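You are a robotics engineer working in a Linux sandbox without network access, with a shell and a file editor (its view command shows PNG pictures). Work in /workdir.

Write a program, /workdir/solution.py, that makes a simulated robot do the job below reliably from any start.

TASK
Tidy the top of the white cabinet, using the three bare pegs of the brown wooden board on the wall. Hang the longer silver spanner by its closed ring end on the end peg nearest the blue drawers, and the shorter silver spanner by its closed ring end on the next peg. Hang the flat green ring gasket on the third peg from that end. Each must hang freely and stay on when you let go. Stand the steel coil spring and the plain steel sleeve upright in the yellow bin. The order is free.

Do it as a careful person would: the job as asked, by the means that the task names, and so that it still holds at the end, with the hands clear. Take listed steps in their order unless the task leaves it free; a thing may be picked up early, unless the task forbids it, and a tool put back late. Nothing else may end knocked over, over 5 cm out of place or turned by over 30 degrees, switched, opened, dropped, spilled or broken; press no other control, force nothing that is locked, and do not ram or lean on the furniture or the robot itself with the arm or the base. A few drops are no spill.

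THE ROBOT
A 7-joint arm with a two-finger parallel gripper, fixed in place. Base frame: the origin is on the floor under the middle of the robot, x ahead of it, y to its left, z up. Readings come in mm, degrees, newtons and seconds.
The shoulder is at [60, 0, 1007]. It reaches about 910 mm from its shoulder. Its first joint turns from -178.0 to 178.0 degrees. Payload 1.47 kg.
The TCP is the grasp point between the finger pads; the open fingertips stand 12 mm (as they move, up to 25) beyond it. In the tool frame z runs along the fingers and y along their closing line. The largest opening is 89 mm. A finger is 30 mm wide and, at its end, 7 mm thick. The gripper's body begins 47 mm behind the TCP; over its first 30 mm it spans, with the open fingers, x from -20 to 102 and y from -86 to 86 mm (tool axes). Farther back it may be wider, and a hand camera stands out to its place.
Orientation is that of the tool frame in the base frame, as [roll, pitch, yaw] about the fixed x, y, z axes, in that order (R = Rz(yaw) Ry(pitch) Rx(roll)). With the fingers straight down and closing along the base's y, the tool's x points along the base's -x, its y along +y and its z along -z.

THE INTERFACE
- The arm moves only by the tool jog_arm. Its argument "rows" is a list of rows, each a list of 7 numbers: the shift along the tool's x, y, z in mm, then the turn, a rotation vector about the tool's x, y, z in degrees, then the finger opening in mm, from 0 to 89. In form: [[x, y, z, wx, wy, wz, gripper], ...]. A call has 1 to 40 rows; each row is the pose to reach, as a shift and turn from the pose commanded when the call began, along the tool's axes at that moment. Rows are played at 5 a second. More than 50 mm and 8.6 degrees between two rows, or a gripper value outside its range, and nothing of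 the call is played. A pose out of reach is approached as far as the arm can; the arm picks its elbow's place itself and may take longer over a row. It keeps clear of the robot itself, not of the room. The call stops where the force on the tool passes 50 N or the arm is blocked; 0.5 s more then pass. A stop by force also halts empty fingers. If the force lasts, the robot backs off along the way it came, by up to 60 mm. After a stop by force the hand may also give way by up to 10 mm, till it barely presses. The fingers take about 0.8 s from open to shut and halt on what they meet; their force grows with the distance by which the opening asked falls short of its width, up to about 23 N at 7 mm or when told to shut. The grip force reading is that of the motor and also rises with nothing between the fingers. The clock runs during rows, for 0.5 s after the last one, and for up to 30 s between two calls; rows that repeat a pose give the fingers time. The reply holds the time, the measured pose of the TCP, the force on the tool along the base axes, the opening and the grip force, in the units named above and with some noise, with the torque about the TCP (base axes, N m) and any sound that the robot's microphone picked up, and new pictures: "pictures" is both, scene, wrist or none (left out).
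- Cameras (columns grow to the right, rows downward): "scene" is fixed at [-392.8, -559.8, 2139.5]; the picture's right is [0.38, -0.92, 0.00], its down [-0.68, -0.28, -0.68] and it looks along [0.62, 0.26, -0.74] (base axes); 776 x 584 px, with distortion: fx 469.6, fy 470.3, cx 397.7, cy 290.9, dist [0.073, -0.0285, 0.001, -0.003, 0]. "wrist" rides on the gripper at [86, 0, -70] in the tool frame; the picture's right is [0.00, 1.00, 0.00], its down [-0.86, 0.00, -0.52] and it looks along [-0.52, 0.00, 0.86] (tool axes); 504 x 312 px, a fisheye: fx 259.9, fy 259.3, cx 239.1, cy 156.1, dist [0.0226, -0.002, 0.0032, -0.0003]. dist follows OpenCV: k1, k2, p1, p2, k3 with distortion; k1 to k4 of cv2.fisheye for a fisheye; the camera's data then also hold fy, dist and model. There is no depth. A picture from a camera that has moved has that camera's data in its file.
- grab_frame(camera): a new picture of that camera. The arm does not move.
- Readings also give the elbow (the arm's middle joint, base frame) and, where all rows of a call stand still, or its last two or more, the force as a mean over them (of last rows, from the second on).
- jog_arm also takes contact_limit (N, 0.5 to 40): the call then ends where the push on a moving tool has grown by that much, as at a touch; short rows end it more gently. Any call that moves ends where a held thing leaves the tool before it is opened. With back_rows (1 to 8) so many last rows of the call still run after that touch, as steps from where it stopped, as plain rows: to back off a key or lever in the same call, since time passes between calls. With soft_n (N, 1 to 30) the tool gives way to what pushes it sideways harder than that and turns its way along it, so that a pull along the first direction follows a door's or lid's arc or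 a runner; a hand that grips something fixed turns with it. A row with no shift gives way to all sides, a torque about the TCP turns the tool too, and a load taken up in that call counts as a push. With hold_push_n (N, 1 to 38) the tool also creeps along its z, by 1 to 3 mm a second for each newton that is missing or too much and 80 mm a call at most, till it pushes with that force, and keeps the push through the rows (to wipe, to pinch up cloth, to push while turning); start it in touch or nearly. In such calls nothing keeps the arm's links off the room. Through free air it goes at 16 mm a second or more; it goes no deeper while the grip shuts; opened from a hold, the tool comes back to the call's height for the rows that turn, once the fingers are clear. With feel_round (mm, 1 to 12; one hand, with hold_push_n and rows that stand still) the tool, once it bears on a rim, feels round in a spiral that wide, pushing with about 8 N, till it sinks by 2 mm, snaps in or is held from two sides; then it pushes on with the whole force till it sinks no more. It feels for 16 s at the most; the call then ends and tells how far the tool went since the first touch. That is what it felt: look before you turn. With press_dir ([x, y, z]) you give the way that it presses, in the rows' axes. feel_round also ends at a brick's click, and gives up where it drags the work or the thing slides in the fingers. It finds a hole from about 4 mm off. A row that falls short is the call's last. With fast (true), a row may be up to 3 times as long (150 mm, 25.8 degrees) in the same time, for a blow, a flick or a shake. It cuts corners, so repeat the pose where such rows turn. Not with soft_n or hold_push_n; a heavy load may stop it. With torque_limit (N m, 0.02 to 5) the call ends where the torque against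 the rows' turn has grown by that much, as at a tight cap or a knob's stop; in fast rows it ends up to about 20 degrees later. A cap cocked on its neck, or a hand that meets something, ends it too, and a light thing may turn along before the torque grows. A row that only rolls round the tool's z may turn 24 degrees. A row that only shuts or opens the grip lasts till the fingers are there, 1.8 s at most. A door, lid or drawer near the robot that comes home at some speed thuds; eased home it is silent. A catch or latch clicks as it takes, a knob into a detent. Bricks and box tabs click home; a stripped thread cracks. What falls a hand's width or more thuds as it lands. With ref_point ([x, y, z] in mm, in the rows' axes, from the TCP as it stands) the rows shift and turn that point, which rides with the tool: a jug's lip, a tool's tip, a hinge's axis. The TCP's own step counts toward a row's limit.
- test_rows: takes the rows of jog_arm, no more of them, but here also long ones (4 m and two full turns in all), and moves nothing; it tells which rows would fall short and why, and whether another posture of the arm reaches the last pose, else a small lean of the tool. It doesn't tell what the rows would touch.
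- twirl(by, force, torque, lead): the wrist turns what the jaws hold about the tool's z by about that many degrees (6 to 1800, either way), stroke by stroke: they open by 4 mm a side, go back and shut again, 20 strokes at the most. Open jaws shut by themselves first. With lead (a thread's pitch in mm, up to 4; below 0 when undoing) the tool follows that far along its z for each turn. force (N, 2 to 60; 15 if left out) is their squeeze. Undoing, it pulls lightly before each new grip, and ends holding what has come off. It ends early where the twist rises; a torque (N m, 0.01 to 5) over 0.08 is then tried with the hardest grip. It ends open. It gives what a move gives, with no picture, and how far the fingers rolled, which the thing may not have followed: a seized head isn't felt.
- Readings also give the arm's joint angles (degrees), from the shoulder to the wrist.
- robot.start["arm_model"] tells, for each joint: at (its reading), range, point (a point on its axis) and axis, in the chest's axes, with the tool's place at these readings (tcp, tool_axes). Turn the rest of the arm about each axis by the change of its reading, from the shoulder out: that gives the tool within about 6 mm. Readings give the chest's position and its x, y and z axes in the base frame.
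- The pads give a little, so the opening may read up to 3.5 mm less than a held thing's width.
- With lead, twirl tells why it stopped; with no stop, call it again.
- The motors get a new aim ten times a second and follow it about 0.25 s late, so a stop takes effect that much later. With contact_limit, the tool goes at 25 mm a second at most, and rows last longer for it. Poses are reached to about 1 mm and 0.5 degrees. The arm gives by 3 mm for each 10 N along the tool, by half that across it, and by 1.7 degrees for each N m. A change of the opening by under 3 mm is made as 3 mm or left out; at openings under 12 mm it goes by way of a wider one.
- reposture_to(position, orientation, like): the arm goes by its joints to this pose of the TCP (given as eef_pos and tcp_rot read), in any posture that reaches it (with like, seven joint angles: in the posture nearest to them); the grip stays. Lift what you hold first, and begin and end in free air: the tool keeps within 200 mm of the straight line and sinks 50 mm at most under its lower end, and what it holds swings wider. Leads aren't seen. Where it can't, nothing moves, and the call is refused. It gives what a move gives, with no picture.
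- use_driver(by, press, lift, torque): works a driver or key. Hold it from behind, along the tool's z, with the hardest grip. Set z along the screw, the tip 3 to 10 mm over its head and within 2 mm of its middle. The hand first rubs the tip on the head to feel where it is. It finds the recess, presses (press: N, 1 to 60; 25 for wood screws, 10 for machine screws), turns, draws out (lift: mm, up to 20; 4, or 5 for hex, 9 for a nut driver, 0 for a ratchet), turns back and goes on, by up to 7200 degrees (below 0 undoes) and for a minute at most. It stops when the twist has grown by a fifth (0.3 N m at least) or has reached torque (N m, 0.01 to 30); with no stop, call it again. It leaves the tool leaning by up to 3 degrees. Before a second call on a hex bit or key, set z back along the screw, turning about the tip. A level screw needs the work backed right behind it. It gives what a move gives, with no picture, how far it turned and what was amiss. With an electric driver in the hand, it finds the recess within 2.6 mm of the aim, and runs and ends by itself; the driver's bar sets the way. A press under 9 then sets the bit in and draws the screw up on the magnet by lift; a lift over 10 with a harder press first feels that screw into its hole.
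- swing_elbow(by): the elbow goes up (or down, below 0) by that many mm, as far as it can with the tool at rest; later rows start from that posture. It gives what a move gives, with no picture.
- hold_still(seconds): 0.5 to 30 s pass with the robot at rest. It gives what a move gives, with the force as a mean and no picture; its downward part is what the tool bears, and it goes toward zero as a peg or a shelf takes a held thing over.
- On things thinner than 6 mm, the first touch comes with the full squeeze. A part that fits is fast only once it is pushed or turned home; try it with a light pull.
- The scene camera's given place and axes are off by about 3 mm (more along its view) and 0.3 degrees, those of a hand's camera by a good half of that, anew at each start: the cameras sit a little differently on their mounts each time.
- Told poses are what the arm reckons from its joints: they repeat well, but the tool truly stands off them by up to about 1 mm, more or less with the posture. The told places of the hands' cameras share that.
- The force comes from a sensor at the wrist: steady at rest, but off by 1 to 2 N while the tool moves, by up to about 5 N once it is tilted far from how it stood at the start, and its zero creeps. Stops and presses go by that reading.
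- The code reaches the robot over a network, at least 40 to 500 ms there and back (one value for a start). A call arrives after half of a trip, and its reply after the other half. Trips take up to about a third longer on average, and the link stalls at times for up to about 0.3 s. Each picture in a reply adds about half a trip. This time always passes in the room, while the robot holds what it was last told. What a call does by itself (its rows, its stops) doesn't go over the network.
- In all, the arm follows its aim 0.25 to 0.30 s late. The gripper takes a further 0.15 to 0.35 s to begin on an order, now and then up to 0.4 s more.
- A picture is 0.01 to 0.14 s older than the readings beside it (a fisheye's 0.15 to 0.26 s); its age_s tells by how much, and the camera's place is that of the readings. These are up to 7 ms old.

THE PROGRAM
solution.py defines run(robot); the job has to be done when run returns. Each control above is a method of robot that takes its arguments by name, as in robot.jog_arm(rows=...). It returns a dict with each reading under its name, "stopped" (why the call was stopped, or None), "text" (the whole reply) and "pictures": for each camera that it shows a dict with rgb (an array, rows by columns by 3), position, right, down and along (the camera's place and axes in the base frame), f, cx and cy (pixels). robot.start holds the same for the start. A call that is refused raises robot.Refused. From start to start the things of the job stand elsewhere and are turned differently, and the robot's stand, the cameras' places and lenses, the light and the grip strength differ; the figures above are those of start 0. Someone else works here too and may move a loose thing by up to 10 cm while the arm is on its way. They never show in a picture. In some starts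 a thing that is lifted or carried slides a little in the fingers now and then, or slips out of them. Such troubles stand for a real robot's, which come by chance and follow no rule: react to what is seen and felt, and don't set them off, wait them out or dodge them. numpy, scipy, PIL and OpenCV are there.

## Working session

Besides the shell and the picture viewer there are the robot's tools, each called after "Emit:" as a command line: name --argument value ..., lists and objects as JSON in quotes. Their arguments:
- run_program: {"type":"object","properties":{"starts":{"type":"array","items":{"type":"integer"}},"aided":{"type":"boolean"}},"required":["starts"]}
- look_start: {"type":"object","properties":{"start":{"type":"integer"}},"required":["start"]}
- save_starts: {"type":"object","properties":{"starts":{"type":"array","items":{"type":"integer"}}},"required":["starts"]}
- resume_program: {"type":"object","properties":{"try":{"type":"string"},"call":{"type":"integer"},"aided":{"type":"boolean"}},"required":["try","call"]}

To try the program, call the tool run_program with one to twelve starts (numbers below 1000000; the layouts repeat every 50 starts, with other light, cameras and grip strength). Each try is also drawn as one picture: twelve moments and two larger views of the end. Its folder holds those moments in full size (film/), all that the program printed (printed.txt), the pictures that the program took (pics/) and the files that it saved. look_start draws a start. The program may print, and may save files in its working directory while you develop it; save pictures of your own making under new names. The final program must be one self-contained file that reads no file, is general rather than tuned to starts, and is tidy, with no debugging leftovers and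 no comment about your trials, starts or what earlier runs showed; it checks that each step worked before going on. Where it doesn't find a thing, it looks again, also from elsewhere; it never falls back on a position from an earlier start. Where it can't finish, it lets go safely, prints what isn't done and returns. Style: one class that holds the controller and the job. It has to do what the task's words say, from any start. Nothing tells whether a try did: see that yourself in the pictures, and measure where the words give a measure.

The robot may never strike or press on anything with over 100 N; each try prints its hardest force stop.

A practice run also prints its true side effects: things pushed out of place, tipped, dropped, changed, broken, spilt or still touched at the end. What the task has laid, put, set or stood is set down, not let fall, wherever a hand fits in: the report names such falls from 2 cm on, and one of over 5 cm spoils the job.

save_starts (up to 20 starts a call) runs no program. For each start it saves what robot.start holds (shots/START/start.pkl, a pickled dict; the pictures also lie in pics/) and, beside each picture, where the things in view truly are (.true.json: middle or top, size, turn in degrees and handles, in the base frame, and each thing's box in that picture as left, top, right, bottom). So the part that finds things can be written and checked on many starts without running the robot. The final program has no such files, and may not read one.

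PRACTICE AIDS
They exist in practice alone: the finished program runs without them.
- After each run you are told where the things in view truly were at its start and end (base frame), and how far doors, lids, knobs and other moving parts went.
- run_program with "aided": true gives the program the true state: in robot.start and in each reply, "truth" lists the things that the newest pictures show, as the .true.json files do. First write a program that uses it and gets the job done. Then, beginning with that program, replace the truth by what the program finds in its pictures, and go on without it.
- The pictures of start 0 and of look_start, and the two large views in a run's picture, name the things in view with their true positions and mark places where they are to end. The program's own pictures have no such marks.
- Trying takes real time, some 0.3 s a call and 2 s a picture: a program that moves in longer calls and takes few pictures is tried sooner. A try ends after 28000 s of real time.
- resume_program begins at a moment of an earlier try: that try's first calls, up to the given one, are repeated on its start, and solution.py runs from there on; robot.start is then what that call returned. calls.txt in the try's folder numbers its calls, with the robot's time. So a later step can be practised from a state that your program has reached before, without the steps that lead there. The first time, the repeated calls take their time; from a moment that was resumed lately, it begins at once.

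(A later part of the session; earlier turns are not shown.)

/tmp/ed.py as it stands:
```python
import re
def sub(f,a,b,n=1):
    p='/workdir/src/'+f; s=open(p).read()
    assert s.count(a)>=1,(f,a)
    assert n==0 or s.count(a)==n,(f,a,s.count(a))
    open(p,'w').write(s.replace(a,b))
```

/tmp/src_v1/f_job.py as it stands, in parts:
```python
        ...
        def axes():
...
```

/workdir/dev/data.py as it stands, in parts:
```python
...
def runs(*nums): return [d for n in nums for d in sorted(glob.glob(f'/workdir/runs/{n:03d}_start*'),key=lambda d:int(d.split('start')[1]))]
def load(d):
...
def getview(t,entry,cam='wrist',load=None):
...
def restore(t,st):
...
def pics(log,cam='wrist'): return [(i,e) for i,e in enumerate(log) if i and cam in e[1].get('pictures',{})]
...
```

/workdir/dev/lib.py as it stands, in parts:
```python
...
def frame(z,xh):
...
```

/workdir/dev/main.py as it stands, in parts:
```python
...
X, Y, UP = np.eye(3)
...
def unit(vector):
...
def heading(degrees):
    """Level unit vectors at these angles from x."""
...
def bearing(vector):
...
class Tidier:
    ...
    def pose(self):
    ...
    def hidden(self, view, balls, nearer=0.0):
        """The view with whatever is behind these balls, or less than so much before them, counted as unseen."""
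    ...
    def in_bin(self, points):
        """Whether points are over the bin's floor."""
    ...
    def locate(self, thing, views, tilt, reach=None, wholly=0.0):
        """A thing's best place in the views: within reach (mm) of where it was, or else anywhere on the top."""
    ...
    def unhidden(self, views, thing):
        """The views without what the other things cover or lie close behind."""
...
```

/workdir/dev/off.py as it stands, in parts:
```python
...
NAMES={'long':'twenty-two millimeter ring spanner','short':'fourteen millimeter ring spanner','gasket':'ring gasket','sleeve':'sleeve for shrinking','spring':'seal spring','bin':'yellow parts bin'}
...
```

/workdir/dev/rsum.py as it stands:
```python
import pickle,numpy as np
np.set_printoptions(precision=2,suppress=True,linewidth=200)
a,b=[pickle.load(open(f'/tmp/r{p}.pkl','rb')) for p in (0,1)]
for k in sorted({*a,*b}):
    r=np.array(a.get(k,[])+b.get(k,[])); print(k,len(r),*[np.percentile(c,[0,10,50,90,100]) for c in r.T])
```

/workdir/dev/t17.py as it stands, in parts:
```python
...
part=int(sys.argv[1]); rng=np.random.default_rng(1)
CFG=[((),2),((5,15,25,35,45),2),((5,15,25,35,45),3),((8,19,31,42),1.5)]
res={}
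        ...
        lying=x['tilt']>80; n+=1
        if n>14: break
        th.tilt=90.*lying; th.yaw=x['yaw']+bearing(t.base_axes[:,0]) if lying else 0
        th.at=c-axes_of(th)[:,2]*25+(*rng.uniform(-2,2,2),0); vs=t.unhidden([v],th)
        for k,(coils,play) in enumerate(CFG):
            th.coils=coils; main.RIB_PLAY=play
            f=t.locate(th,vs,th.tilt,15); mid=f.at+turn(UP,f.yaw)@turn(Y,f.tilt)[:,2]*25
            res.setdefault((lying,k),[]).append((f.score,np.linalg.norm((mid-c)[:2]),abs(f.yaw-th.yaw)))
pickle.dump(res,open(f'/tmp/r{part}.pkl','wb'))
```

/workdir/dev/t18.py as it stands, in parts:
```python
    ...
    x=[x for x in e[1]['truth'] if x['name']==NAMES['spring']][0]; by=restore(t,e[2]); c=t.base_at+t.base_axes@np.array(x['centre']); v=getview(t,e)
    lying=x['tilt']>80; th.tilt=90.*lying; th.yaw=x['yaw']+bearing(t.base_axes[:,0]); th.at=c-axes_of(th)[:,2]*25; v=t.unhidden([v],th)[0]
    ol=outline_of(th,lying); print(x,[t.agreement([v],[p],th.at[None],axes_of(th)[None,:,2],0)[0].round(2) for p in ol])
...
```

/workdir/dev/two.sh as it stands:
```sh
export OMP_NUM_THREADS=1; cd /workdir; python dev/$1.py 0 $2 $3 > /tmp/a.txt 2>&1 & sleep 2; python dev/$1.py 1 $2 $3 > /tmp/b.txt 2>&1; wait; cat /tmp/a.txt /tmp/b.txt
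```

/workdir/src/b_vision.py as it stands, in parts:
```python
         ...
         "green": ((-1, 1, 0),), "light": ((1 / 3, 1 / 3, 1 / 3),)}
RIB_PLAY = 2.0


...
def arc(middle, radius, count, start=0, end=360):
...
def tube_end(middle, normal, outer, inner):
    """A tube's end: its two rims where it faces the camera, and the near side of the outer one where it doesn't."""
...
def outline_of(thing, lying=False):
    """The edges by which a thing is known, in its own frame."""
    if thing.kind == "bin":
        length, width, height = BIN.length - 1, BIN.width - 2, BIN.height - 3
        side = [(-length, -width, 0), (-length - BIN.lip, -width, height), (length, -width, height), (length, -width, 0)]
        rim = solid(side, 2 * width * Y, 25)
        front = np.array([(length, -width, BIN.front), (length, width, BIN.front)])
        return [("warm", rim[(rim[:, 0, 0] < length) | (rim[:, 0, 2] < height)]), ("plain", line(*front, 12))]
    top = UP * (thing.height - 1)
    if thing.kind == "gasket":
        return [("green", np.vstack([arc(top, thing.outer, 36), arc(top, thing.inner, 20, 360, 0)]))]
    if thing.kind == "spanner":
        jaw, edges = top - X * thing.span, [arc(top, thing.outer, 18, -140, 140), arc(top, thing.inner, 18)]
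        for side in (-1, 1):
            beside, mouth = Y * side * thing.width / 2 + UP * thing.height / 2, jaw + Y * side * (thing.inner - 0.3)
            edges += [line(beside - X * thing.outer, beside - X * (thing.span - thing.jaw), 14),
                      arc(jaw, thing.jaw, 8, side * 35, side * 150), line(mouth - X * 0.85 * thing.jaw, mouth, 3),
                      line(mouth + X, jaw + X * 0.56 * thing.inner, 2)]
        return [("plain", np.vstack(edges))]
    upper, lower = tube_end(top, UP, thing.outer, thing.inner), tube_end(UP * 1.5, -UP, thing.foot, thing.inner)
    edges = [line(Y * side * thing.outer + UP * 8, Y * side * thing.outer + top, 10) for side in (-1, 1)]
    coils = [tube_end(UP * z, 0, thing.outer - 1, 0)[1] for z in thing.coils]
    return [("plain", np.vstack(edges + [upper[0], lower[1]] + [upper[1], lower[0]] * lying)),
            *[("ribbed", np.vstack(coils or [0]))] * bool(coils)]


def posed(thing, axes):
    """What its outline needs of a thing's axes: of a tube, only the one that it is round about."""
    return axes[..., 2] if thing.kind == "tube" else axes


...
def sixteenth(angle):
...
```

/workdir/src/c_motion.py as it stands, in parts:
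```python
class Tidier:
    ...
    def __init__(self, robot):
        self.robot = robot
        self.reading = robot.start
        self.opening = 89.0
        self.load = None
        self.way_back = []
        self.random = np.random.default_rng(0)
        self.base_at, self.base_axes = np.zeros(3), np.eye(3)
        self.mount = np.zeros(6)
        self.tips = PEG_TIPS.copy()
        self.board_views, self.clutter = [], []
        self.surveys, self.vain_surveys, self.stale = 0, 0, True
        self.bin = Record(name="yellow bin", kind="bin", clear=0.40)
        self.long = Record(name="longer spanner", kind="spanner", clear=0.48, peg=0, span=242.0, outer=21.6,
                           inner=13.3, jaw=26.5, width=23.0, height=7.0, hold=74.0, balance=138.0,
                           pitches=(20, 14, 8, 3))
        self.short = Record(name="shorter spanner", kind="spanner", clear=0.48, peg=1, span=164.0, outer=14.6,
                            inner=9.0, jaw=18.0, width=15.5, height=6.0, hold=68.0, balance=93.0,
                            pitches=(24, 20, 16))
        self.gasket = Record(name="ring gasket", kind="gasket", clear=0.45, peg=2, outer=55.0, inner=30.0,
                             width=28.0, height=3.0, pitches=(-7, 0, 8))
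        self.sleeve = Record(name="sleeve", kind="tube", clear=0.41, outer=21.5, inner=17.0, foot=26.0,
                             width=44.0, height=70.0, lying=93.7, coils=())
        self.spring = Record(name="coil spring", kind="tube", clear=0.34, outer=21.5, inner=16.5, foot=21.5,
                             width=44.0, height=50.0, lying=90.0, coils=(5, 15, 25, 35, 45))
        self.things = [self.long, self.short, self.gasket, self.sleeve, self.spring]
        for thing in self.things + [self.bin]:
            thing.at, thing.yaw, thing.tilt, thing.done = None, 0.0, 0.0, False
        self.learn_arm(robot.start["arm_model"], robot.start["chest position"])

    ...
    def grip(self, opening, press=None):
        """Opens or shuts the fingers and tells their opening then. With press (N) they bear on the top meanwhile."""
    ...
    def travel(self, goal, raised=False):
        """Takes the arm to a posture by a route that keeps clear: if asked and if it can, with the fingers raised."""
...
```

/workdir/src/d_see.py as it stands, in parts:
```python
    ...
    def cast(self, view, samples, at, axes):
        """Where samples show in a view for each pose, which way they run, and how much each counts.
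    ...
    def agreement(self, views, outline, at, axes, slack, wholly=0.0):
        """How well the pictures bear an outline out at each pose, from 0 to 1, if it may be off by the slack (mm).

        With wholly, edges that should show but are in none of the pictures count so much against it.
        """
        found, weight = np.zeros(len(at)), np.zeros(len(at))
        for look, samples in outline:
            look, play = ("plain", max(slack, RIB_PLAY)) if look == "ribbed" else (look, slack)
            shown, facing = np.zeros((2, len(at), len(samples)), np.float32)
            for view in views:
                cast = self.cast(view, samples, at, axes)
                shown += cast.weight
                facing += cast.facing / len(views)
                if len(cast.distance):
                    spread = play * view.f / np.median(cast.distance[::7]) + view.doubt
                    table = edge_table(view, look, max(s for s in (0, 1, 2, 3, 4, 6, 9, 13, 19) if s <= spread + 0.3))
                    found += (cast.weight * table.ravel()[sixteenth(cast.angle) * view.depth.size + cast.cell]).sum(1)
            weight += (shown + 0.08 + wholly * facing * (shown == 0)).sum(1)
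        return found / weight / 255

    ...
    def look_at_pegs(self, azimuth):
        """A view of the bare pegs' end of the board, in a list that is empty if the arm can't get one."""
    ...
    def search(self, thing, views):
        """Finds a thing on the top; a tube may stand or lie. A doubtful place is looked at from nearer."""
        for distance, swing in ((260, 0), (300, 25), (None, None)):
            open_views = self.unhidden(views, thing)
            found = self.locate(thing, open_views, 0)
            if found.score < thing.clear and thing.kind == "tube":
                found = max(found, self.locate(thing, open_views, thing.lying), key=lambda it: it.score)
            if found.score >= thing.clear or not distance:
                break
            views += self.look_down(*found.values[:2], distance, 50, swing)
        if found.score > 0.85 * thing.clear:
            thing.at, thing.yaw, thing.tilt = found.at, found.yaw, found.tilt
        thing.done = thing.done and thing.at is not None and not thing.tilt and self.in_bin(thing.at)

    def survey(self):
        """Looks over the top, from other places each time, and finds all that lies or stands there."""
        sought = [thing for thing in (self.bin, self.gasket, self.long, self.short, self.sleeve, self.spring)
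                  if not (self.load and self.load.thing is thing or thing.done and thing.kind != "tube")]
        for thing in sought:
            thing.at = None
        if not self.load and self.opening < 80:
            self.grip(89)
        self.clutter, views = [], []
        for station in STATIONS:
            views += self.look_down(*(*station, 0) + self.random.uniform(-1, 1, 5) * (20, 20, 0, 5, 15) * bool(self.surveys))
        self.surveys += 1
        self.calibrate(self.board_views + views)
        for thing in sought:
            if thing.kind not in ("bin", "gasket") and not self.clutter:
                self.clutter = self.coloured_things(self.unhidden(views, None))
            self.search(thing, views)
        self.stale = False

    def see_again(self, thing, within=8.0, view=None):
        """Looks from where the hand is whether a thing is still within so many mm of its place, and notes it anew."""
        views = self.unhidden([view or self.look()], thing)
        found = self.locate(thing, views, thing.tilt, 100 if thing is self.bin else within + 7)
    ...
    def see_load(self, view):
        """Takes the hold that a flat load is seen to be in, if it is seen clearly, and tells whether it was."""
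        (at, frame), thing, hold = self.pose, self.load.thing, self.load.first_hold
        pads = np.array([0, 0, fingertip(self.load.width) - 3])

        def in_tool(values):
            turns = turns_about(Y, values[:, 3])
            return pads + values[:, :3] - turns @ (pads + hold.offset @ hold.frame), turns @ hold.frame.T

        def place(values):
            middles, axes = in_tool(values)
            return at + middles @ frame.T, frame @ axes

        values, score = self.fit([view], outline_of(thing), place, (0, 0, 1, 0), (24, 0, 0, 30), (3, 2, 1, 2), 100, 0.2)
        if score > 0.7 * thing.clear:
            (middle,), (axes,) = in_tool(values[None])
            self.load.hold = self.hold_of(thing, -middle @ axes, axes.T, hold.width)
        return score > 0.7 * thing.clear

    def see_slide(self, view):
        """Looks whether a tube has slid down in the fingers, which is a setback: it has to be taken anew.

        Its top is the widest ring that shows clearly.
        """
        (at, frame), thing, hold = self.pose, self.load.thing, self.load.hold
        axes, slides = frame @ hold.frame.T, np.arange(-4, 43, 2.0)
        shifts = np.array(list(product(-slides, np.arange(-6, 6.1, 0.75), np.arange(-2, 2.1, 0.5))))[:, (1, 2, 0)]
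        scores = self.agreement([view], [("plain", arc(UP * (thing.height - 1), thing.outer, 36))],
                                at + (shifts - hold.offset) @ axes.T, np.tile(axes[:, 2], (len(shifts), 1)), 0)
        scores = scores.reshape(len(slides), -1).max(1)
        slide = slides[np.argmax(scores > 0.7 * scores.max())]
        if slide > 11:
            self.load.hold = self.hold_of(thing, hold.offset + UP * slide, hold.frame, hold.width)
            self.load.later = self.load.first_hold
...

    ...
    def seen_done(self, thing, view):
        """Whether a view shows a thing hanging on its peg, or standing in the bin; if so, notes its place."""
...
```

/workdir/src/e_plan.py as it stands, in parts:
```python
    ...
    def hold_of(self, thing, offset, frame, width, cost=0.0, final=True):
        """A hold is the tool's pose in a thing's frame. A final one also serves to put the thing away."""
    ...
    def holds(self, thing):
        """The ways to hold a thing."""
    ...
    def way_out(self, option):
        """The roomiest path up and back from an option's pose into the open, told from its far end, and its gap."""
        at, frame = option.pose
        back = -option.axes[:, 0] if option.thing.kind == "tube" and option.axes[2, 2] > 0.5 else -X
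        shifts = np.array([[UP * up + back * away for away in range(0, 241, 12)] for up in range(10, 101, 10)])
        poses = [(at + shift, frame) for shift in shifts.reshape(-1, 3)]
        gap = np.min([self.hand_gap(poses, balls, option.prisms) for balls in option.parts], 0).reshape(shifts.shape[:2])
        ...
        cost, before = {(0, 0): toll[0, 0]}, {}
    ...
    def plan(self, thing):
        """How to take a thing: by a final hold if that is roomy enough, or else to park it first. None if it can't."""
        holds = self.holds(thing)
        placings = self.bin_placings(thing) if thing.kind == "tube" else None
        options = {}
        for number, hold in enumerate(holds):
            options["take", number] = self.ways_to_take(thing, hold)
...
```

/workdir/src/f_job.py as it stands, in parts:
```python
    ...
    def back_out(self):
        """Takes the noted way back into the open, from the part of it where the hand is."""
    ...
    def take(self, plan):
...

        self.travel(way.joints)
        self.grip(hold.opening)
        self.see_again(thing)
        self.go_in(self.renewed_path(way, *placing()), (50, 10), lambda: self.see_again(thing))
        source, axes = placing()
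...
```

View /tmp/m.png

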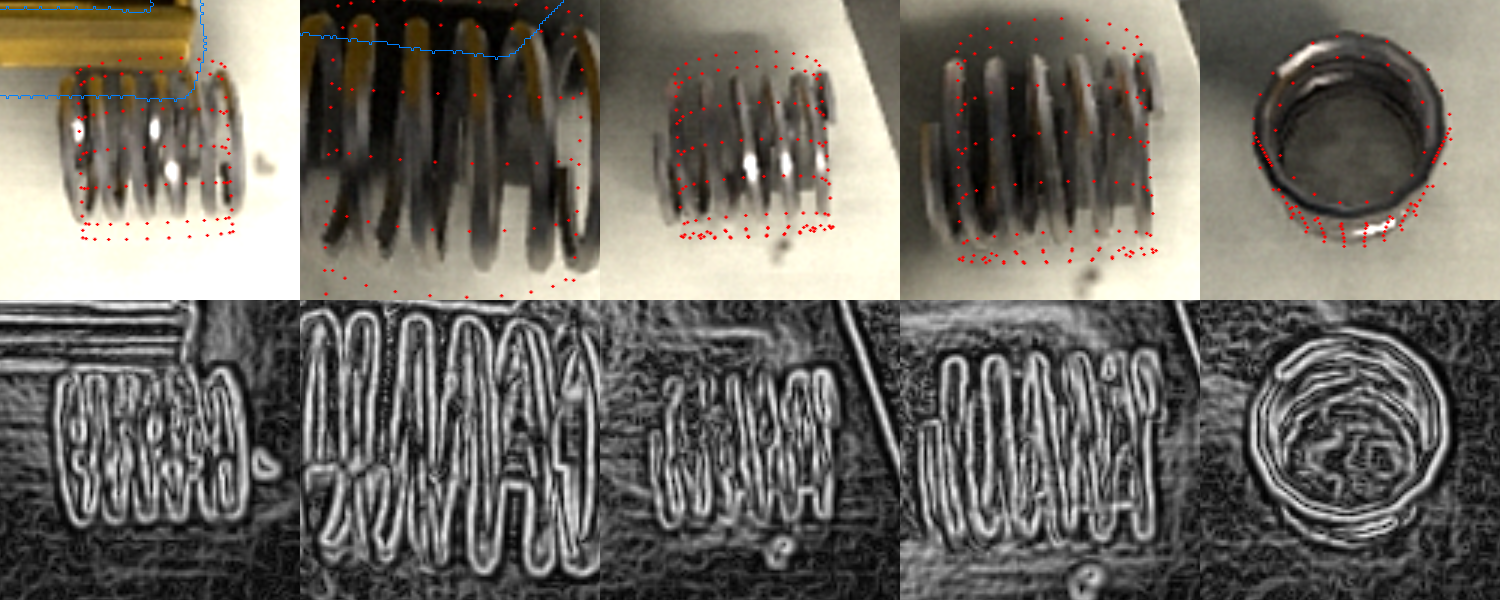

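```bash
cd /workdir; sed -i "s/th.yaw=x\['yaw'\]+bearing(t.base_axes\[:,0\])/th.yaw=x['yaw']+90+bearing(t.base_axes[:,0])/" dev/t17.py dev/t18.py; sed -i "s/if n>14: break/if n>30: break/; s/^        for k,(coils,play) in enumerate(CFG):/        if t.locate(th,vs,th.tilt,15).score<0.1: continue\n&/" dev/t17.py; bash dev/two.sh t17; python dev/rsum.py; python dev/t18.py | cut -c130-
```

```text
(False, 0) 65 [0.29 0.32 0.37 0.42 0.48] [0.12 0.46 1.14 2.89 6.28] [0. 0. 0. 0. 0.]
(False, 1) 65 [0.24 0.29 0.46 0.52 0.57] [0.23 0.58 1.12 2.63 3.87] [0. 0. 0. 0. 0.]
(False, 2) 65 [0.24 0.29 0.47 0.54 0.59] [0.23 0.5  1.12 2.84 4.  ] [0. 0. 0. 0. 0.]
(False, 3) 65 [0.25 0.3  0.43 0.47 0.5 ] [0.23 0.54 1.12 2.49 4.23] [0. 0. 0. 0. 0.]
(True, 0) 26 [0.23 0.24 0.26 0.3  0.38] [ 2.11  2.37 18.84 20.5  22.37] [ 0.    0.96  3.98  8.29 14.98]
(True, 1) 26 [0.39 0.4  0.43 0.46 0.49] [0.4  1.99 2.32 2.99 3.59] [0.   0.16 0.96 2.23 2.55]
(True, 2) 26 [0.41 0.42 0.45 0.48 0.53] [1.14 2.2  2.49 2.96 3.82] [0.   0.32 0.96 2.23 4.14]
(True, 3) 26 [0.36 0.36 0.37 0.4  0.46] [1.42 2.11 2.66 3.31 3.62] [0.   0.48 2.07 4.3  5.74]
95.0, 949.0]} [np.float64(0.17), np.float64(0.53)]
95.0, 949.0]} [np.float64(0.1), np.float64(0.65)]
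8.0, 946.0]} [np.float64(0.11), np.float64(0.53)]
8.0, 946.0]} [np.float64(0.2), np.float64(0.64)]
0, 950.0]} [np.float64(0.37), np.float64(0.61)]
```

View /tmp/m.png

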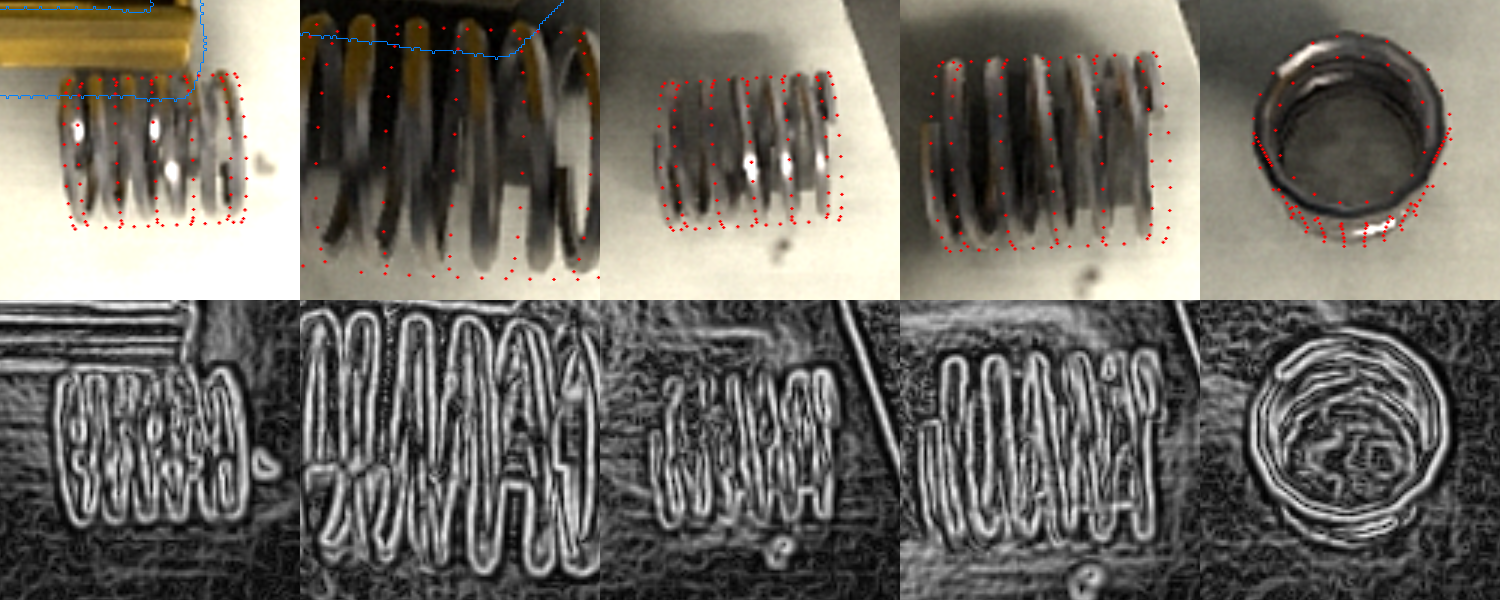

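```bash
cd /workdir; cat > dev/t19.py <<'E'
import sys; sys.path.insert(0,'/workdir/dev')
from data import *
np.set_printoptions(precision=0,suppress=True,linewidth=200)
part=int(sys.argv[1])
for d in runs(16,17)[part::2]:
    t,log=load(d); groups=[[]]
    for i,e in pics(log):
        if e[0]=='survey>look_down>look': groups[-1].append((i,e))
        elif groups[-1]: groups.append([])
        if len(groups[-1])==5: groups.append([])
    groups=[g for g in groups if len(g)>=4]
    if d.endswith('017_start13'): groups=groups[5:12:2]
    elif d.endswith(('t5','t8','13')): groups=groups[-1:]
    else: groups=groups[:1]
    for g in groups:
        k=g[-1][0]
        while k<len(log)-1 and log[k][0].startswith('survey'): k+=1
        by=restore(t,log[k][2]); views=[getview(t,e) for _,e in g]
        tr={x['name']:x for _,e in g for x in e[1]['truth']}
        th=t.spring; x=tr.get(NAMES['spring'])
        if not x: continue
        c=t.base_at+t.base_axes@np.array(x['centre']); th.at=None
        vs=t.unhidden(views,th); t0=time.time(); s=f"{d[-9:]} {k} tilt {x['tilt']:3d} {'bin' if t.in_bin(c) else '   '}"
        for name,vv in (('',vs),('| masked',[t.hidden(v,np.array([[*c,42]]),60) for v in vs])):
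            s+=' '+name
            for tilt in (0,90):
                f=t.locate(th,vv,tilt); s+=f' {f.score:.2f} {f.values[:2]-c[:2] if not name else f.values[:2]}'
        print(s,'%.0fs'%(time.time()-t0),flush=True)
E
time bash dev/two.sh t19
```

```text
16_start5 443 tilt  90      0.33 [-5.  3.] 0.43 [-0.  1.] | masked 0.29 [   69. -1105.] 0.34 [  -35. -1203.] 19s
16_start7 28 tilt   0      0.42 [1. 1.] 0.33 [3. 1.] | masked 0.28 [   43. -1082.] 0.29 [   78. -1244.] 16s
16_start9 27 tilt   0      0.48 [-1.  0.] 0.34 [5. 3.] | masked 0.27 [ 174. -907.] 0.27 [  258. -1043.] 18s
6_start11 28 tilt   0      0.42 [1. 3.] 0.35 [4. 6.] | masked 0.28 [  166. -1000.] 0.29 [  239. -1008.] 22s
6_start13 364 tilt  90      0.31 [-182. -261.] 0.42 [0. 0.] | masked 0.31 [ 116. -993.] 0.28 [  118. -1080.] 22s
17_start5 335 tilt   0 bin  0.47 [-2.  1.] 0.32 [-0. -7.] | masked 0.35 [   -2. -1190.] 0.34 [   -1. -1193.] 19s
17_start8 283 tilt   0 bin  0.44 [ 2. -2.] 0.32 [ 6. -4.] | masked 0.28 [ 230. -995.] 0.27 [  228. -1022.] 21s
16_start6 25 tilt   0      0.44 [1. 0.] 0.32 [ 8. -1.] | masked 0.32 [  64. -998.] 0.30 [  105. -1004.] 18s
16_start8 419 tilt  90      0.29 [-4.  1.] 0.47 [ 0. -0.] | masked 0.27 [ 233. -929.] 0.30 [ 230. -708.] 17s
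6_start10 26 tilt   0      0.48 [ 1. -1.] 0.33 [4. 2.] | masked 0.28 [  58. -960.] 0.28 [  77. -995.] 18s
6_start12 26 tilt   0      0.46 [-1.  1.] 0.32 [3. 2.] | masked 0.33 [   64. -1021.] 0.31 [   72. -1021.] 21s
6_start14 28 tilt   0      0.45 [1. 1.] 0.32 [ 0. -0.] | masked 0.28 [ 166. -782.] 0.26 [ 283. -829.] 21s
17_start6 25 tilt   0      0.44 [2. 1.] 0.32 [ 7. -0.] | masked 0.32 [   77. -1002.] 0.30 [  155. -1020.] 19s
7_start13 313 tilt  90      0.34 [0. 5.] 0.42 [ 2. -0.] | masked 0.31 [  95. -983.] 0.28 [  117. -1126.] 23s
7_start13 397 tilt  90      0.34 [-1.  4.] 0.42 [3. 1.] | masked 0.32 [ 116. -992.] 0.29 [  118. -1126.] 22s
7_start13 504 tilt  90      0.31 [-1. 16.] 0.44 [2. 3.] | masked 0.31 [ 113. -993.] 0.27 [  121. -1126.] 19s
7_start13 567 tilt  90      0.31 [-0. 16.] 0.45 [2. 4.] | masked 0.31 [ 112. -993.] 0.27 [  123. -1128.] 21s
real	3m24.248s
user	5m24.378s
sys	0m13.425s
```

```bash
cd /workdir; python - <<'E'
exec(open('/tmp/ed.py').read())
s=open('/workdir/src/b_vision.py').read()
a=s.index('    coils = [tube_end('); b=s.index('\n\ndef posed')
s=s[:a]+'''    parts = [("plain", np.vstack(edges + [upper[0], lower[1]] + [upper[1], lower[0]] * lying))]
    if thing.coils:
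        ribs = np.vstack([arc(UP * z, thing.outer - 1, 8, 110, 250) for z in thing.coils])
        ribs[:, 2] = unit(ribs[:, 0] * (1, 1, 0))
        parts.append(("ribbed", ribs))
    return parts
'''+s[b:]
open('/workdir/src/b_vision.py','w').write(s)
E
python - <<'E'
s=open('/workdir/dev/t17.py').read()
s=s.replace("CFG=[((),2),((5,15,25,35,45),2),((5,15,25,35,45),3),((8,19,31,42),1.5)]","CFG=[((),2),((5,15,25,35,45),2)]")
s=s.replace("abs(f.yaw-th.yaw)))","""abs(f.yaw-th.yaw)))
            if k and f.score<0.33: print(d[-9:],i,e[0],'%.2f'%f.score,t.pose[0]-c)
            old=th.at; th.at=old+heading(bearing(t.pose[1][:,2])+rng.uniform(-90,90))*60; g=t.locate(th,vs,th.tilt,15); th.at=old
            res.setdefault((lying,k+10),[]).append((g.score,))""")
open('/workdir/dev/t17.py','w').write(s)
E
bash dev/two.sh t17; python dev/rsum.py; sed -i "s/for d in runs(16,17)\[part::2\]/for d in runs(16,17)[part::2][(int(sys.argv[2]) if len(sys.argv)>2 else 0):]/" dev/t19.py; bash dev/two.sh t19 3
```

```text
15_start1 265 take>go_in>see_again>look 0.30 [-4.   4.6 22.5]
16_start9 132 take>go_in>see_again>look 0.30 [-5.2  0.6 23.8]
6_start13 192 take>go_in>see_again>look 0.26 [-5.6  4.  34.5]
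17_start8 180 take>go_in>see_again>look 0.33 [-5.9  0.8 22.4]
15_start2 185 take>go_in>see_again>look 0.28 [-16.2   3.2  22.5]
6_start12 180 take>go_in>see_again>look 0.30 [-24.6   9.8  43.6]
6_start14 165 take>go_in>see_again>look 0.32 [-12.3   7.9  42.8]
7_start13 276 take>go_in>see_again>look 0.28 [-16.3   1.5  35.7]
(False, 0) 65 [0.28 0.32 0.37 0.41 0.48] [0.29 0.6  1.17 2.96 6.28] [0. 0. 0. 0. 0.]
(False, 1) 65 [0.26 0.32 0.48 0.54 0.58] [0.29 0.66 1.17 2.77 4.69] [0. 0. 0. 0. 0.]
(False, 10) 65 [0.06 0.07 0.11 0.15 0.17]
(False, 11) 65 [0.08 0.14 0.19 0.24 0.32]
(True, 0) 26 [0.22 0.24 0.27 0.3  0.37] [ 1.19  2.36 17.57 20.21 21.04] [ 0.32  0.96  4.46  7.33 14.98]
(True, 1) 26 [0.41 0.42 0.44 0.47 0.5 ] [1.62 2.06 2.75 3.09 3.86] [0.   0.16 1.43 3.35 6.69]
(True, 10) 26 [0.12 0.14 0.23 0.28 0.29]
(True, 11) 26 [0.17 0.2  0.25 0.32 0.34]
6_start11 28 tilt   0      0.40 [1. 3.] 0.33 [4. 5.] | masked 0.27 [  166. -1000.] 0.30 [  237. -1046.] 16s
6_start13 364 tilt  90      0.31 [-183. -261.] 0.42 [0. 1.] | masked 0.31 [ 115. -993.] 0.32 [ 120. -994.] 14s
17_start5 335 tilt   0 bin  0.47 [-1.  2.] 0.35 [-65.   1.] | masked 0.34 [   -2. -1190.] 0.35 [   -0. -1193.] 15s
17_start8 283 tilt   0 bin  0.44 [ 2. -2.] 0.31 [ 6. -4.] | masked 0.26 [ 177. -933.] 0.27 [ 231. -993.] 15s
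6_start12 26 tilt   0      0.44 [-0.  1.] 0.31 [2. 2.] | masked 0.32 [   65. -1022.] 0.32 [   75. -1027.] 15s
6_start14 28 tilt   0      0.44 [1. 1.] 0.31 [ 3. -5.] | masked 0.28 [ 166. -782.] 0.26 [ 248. -837.] 15s
17_start6 25 tilt   0      0.42 [1. 1.] 0.31 [18. -2.] | masked 0.32 [   77. -1001.] 0.31 [   80. -1005.] 16s
7_start13 313 tilt  90      0.34 [0. 5.] 0.42 [ 2. -0.] | masked 0.31 [  95. -983.] 0.27 [  117. -1136.] 14s
7_start13 397 tilt  90      0.34 [-1.  4.] 0.41 [2. 1.] | masked 0.32 [ 116. -992.] 0.28 [  117. -1128.] 14s
7_start13 504 tilt  90      0.31 [-1. 16.] 0.42 [2. 4.] | masked 0.30 [ 114. -998.] 0.31 [ 127. -997.] 14s
7_start13 567 tilt  90      0.31 [ 90. 252.] 0.43 [2. 3.] | masked 0.31 [ 108. -988.] 0.31 [ 131. -996.] 14s
```

```bash
cd /workdir; python - <<'E'
exec(open('/tmp/ed.py').read())
sub('b_vision.py','    if thing.coils:\n','    if lying and thing.coils:\n')
sub('b_vision.py','RIB_PLAY = 2.0\n','''
# A "ribbed" part stands for coils, which may be turned in any way: any edge within the play counts, but for less.
RIB_PLAY, RIB_WORTH = 2.0, 0.75
''')
sub('d_see.py','look, play = ("plain", max(slack, RIB_PLAY)) if look == "ribbed" else (look, slack)','look, play, worth = ("plain", max(slack, RIB_PLAY), RIB_WORTH) if look == "ribbed" else (look, slack, 1)')
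sub('d_see.py','''                    found += (cast.weight * table.ravel()[sixteenth(cast.angle) * view.depth.size + cast.cell]).sum(1)
''','''                    clear = table.ravel()[sixteenth(cast.angle) * view.depth.size + cast.cell]
                    found += worth * (cast.weight * clear).sum(1)
''')
sub('d_see.py','if found.score > 0.85 * thing.clear:','if found.score > (0.85 - 0.05 * self.vain_surveys) * thing.clear:')
sub('d_see.py','''            self.search(thing, views)
        self.stale = False
''','''            self.search(thing, views)
        self.stale = False
        missing = [thing for thing in sought if thing.at is None and thing.kind in ("spanner", "gasket")]
        for view, thing in product(self.look_at_pegs(self.random.uniform(70, 110)) if missing else (), missing):
            thing.done = self.seen_done(thing, view)
''')
sub('d_see.py','''            return pads + values[:, :3] - turns''','''            return pads + np.minimum(values[:, :3], (99, 99, 3)) - turns''')
sub('d_see.py','''        values, score = self.fit([view], outline_of(thing), place, (0, 0, 1, 0), (24, 0, 0, 30), (3, 2, 1, 2), 100, 0.2)
''','''        values, score = self.fit([view], outline_of(thing), place, (0, 0, 1, 0), (24, 0, 12, 30), (3, 2, 3, 2),
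                                 150, 0.2, 0.03)
''')
sub('e_plan.py','''        at, frame = option.pose
        back = -option.axes[:, 0] if option.thing.kind == "tube" and option.axes[2, 2] > 0.5 else -X
        shifts = np.array([[UP * up + back * away for away in range(0, 241, 12)] for up in range(10, 101, 10)])
''','''        (at, frame), rise, back = option.pose, UP, -X
        if option.thing.kind == "tube":
            level = unit(np.cross(frame[:, 1], UP))
            rise, back = np.cross(level, frame[:, 1]), -level * np.copysign(1, level @ (frame[:, 2] + 0.2 * X))
        shifts = np.array([[rise * up / rise[2] + back * away for away in range(0, 241, 12)]
                           for up in range(10, 101, 10)])
''')
sub('e_plan.py','''into the open, told from its far end, and its gap."""''','''into the open, told from its far end, and its gap.

        Past a tube, the fingers move in the plane of their pads.
        """''')
sub('e_plan.py','''        holds = self.holds(thing)
        placings = self.bin''','''        holds = self.holds(thing)
        for hold in holds:
            hold.cost += self.random.uniform(0, 4 * thing.misses)
        placings = self.bin''')
sub('e_plan.py','''or else to park it first. None if it can't."""''','''or else to park it first. None if it can't.

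        The more often the hand has missed it, the more the choice of the hold varies.
        """''')
sub('c_motion.py','thing.at, thing.yaw, thing.tilt, thing.done = None, 0.0, 0.0, False','thing.at, thing.yaw, thing.tilt, thing.done, thing.misses = None, 0.0, 0.0, False, 0')
sub('f_job.py','''        self.travel(way.joints)
        self.grip(hold.opening)
        self.see_again(thing)
''','''        thing.misses += 1
        self.travel(way.joints)
        self.grip(hold.opening)
        self.see_again(thing)
''')
sub('f_job.py','''        thing.at = None
        self.back_out()''','''        thing.at, thing.misses = None, 0
        self.back_out()''')
E
cat dev/t14.py | head -30
cat > dev/t20.py <<'E'
import sys; sys.path.insert(0,'/workdir/dev')
from data import *
np.set_printoptions(precision=1,suppress=True,linewidth=200)
part=int(sys.argv[1]); res={}
KEY={'longer spanner':'long','shorter spanner':'short','ring gasket':'gasket','sleeve':'sleeve','coil spring':'spring'}
class T(Tidier):
    def agreement(s,*a,**k): s.last=super().agreement(*a,**k); return s.last
    def fit(s,*a,**k): s.lastfit=super().fit(*a,**k); return s.lastfit
for d in runs(16,17)[part::2]:
    t,log=load(d); t.__class__=T; first=None
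    for i,e in enumerate(log):
        if not e[2] or not e[2]['load']: first=None; continue
        by=restore(t,e[2]); th=by[e[2]['load'][0]]; hold=t.hold_of(th,*e[2]['load'][1:],th.width); first=first or hold
        if 'wrist' not in e[1].get('pictures',{}) or 'survey' in e[0]: continue
        v=getview(t,e,load=Record(thing=th,hold=hold,first_hold=first,width=e[1]['gripper_width'],later=None))
        x=[x for x in e[1]['truth'] if x['name']==NAMES[KEY[th.name]]][0]; c=t.base_at+t.base_axes@np.array(x['centre']); at,fr=t.pose
        if th.kind=='tube':
            try: t.see_slide(v); sl=0
            except Setback: sl=1
            err=np.linalg.norm(c-(at+(UP*th.height/2-hold.offset)@(fr@hold.frame.T).T)); res.setdefault((th.name,err>6),[]).append((t.last.max(),sl,err))
        else:
            t0=time.time(); t.see_load(v); h=t.load.hold; mid=(-X*{'long':123.3,'short':83.7,'gasket':0}[KEY[th.name]]+UP*th.height/2-h.offset)@h.frame
            res.setdefault((th.name,False),[]).append((t.lastfit[1],t.lastfit[0][2],*(mid-fr.T@(c-at))[[0,2]],time.time()-t0))
pickle.dump(res,open(f'/tmp/r{part}.pkl','wb'))
E
bash dev/two.sh t20; python dev/rsum.py
```

```text
import sys; sys.path.insert(0,'/workdir/dev')
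from data import *
np.set_printoptions(precision=1,suppress=True,linewidth=200)
part=int(sys.argv[1])
for d in runs(15,16)[part::2]:
    t,log=load(d)
    for i,e in pics(log):
        st=e[2]
        if not st['load'] or st['load'][0] not in ('sleeve','coil spring'): continue
        by=restore(t,st); th=by[st['load'][0]]; key='sleeve' if th.name=='sleeve' else 'spring'
        v=getview(t,e); at,frame=t.pose; off,hf=st['load'][1:]
        x=[x for x in e[1].get('truth',[]) if x['name']==NAMES[key]]
        axes=frame@hf.T; foot=at-axes@off
        c=t.base_at+t.base_axes@np.array(x[0]['centre']); tr=(c-foot)@axes-UP*th.height/2
        slides=np.arange(-4,43,2.0); t0=time.time()
        shifts = np.array(list(product(-slides, np.arange(-6, 6.1, 0.75), np.arange(-2, 2.1, 0.5))))[:, (1, 2, 0)]
        sc = t.agreement([v], [("plain", arc(UP * (th.height - 1), th.outer, 36))], at + (shifts - off) @ axes.T, np.tile(axes[:, 2], (len(shifts), 1)), 0).reshape(len(slides),-1).max(1)
        print(f'{d[-7:]} {i} {key[:3]} T{np.degrees(np.arccos(-hf[2,2])):.0f} true {-tr[2]:5.1f} est {slides[np.argmax(sc>.75*sc.max())]:3.0f} ratio {sc[slides<11].max()/sc.max():.2f} max {sc.max():.2f}',flush=True)
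('coil spring', np.False_) 22 [0.49 0.53 0.58 0.6  0.64] [0. 0. 0. 0. 0.] [0.15 0.43 0.87 2.27 3.2 ]
('coil spring', np.True_) 6 [0.58 0.58 0.59 0.6  0.61] [1. 1. 1. 1. 1.] [23.01 23.19 25.65 31.94 37.22]
('longer spanner', False) 42 [0.44 0.45 0.48 0.51 0.54] [-1.44  0.27  1.38  2.67  2.88] [-1.53 -0.99 -0.37  0.27  0.94] [-2.99 -1.77 -0.01  1.82  3.22] [0.16 0.17 0.23 0.28 0.29]
('ring gasket', False) 40 [0.5  0.52 0.54 0.58 0.6 ] [0.06 0.62 1.66 2.33 3.06] [-1.59 -1.18 -0.13  0.53  1.32] [-2.62 -0.84  0.23  0.84  1.63] [0.11 0.12 0.15 0.19 0.2 ]
('shorter spanner', False) 40 [0.5  0.52 0.54 0.6  0.63] [-1.44 -1.06 -0.22  1.39  2.31] [-1.58 -0.99 -0.44  0.13  1.27] [-2.79 -1.79 -0.67  0.2   0.73] [0.16 0.16 0.22 0.27 0.28]
('sleeve', np.False_) 26 [0.46 0.58 0.68 0.74 0.76] [0. 0. 0. 0. 0.] [0.28 0.73 1.31 3.54 4.89]
('sleeve', np.True_) 2 [0.3 0.3 0.3 0.3 0.3] [0. 0. 0. 0. 0.] [23.6  24.06 25.91 27.75 28.21]
```

```bash
cd /workdir; python - <<'E'
exec(open('/tmp/ed.py').read())
sub('d_see.py','''        Its top is the widest ring that shows clearly.
''','''        Its top is the widest ring that shows clearly. If none does, it has turned as well.
''')
sub('d_see.py','slide = slides[np.argmax(scores > 0.7 * scores.max())]','slide = slides[np.argmax(scores > 0.7 * scores.max())] if scores.max() > 0.37 else 20')
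E
time bash dev/two.sh lie 30 | sed 's/stand \[[^]]*\]//' | awk '/NO|LOOP/{print} {n++} /NO|LOOP/{b++} END{print n,b}'
```

```text
23 spring x  144 y -1027 yaw -165 bin   NOPLAN 1s
28 spring x  343 y  -654 yaw   68       NOPLAN 1s
23 spring x  347 y  -899 yaw   98       NOPLAN 1s
 6 spring x  338 y  -964 yaw  -64       NOPLAN 1s
14 spring x  339 y  -955 yaw  -40       NOPLAN 1s
18 spring x  340 y -1035 yaw   56       NOPLAN 1s
 9 sleeve x  333 y -1158 yaw  -63       NOPLAN 2s
 0 spring x   95 y  -920 yaw -153 bin   NOPLAN 1s
10 spring x  237 y  -937 yaw  -80       NOPLAN 1s
18 sleeve x  207 y -1180 yaw  -35       NOPLAN 1s
 4 spring x  346 y -1135 yaw  -78       NOPLAN 1s
12 spring x  339 y -1150 yaw  131       NOPLAN 1s
10 spring x  282 y  -982 yaw  170       NOPLAN 1s
 6 sleeve x  342 y  -905 yaw  -98       NOPLAN 1s
 0 spring x  339 y -1172 yaw  147       NOPLAN 1s
 1 sleeve x  324 y  -927 yaw   89       NOPLAN 1s
13 spring x  148 y  -848 yaw  101       NOPLAN 1s
 1 sleeve x  328 y  -957 yaw  -35       NOPLAN 1s
60 18
real	1m54.522s
user	3m20.904s
sys	0m4.853s
```

```bash
cd /workdir; python dev/off.py; (python dev/feas.py 0 3 7 12 > /tmp/a.txt & python dev/feas.py 14 19 22 28 > /tmp/b.txt; wait; cat /tmp/a.txt /tmp/b.txt); cat solution.py
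```

```text
 0  long t0 37/38| shor t0 39/39| gas t0 39/38| sle t22h0 36/29| spr t45h7 9/14| 4s
 3  long t0 35/39| shor t0 39/39| gas t0 40/38| sle t40h3 30/29| spr t45h7 10/24| 3s
 7  long t0 35/37| shor t0 39/38| gas t0 39/37| sle t29h0 35/32| spr t40h0 33 PARK27| spr t12h3 34/31| 5s
12  long t0 34/35| shor t0 34/38| gas t0 39/39| sle t40h3 30/26| spr t29h7 27/26| 3s
14  long t0 35/38| shor t0 40/38| gas t0 38/38| sle t50h3 28/27| spr t40h7 22/21| 7s
19  long t0 38 PARK38| long t0 39/37| shor t0 40/38| gas t0 39/37| spr t45h0 30/21| sle t45h0 9/11| 13s
22  long t0 36/38| shor t0 38/38| gas t0 39/37| sle t50h3 29/22| spr t35h7 28/25| 4s
28  long t0 39 PARK38| long t0 39/39| shor t0 35/38| gas t0 38/38| spr t45h0 30/24| sle t50h0 31 PARK24| sle t35h0 33/26| 18s
import sys; sys.path.insert(0,'/workdir/dev')
from traced import run
```

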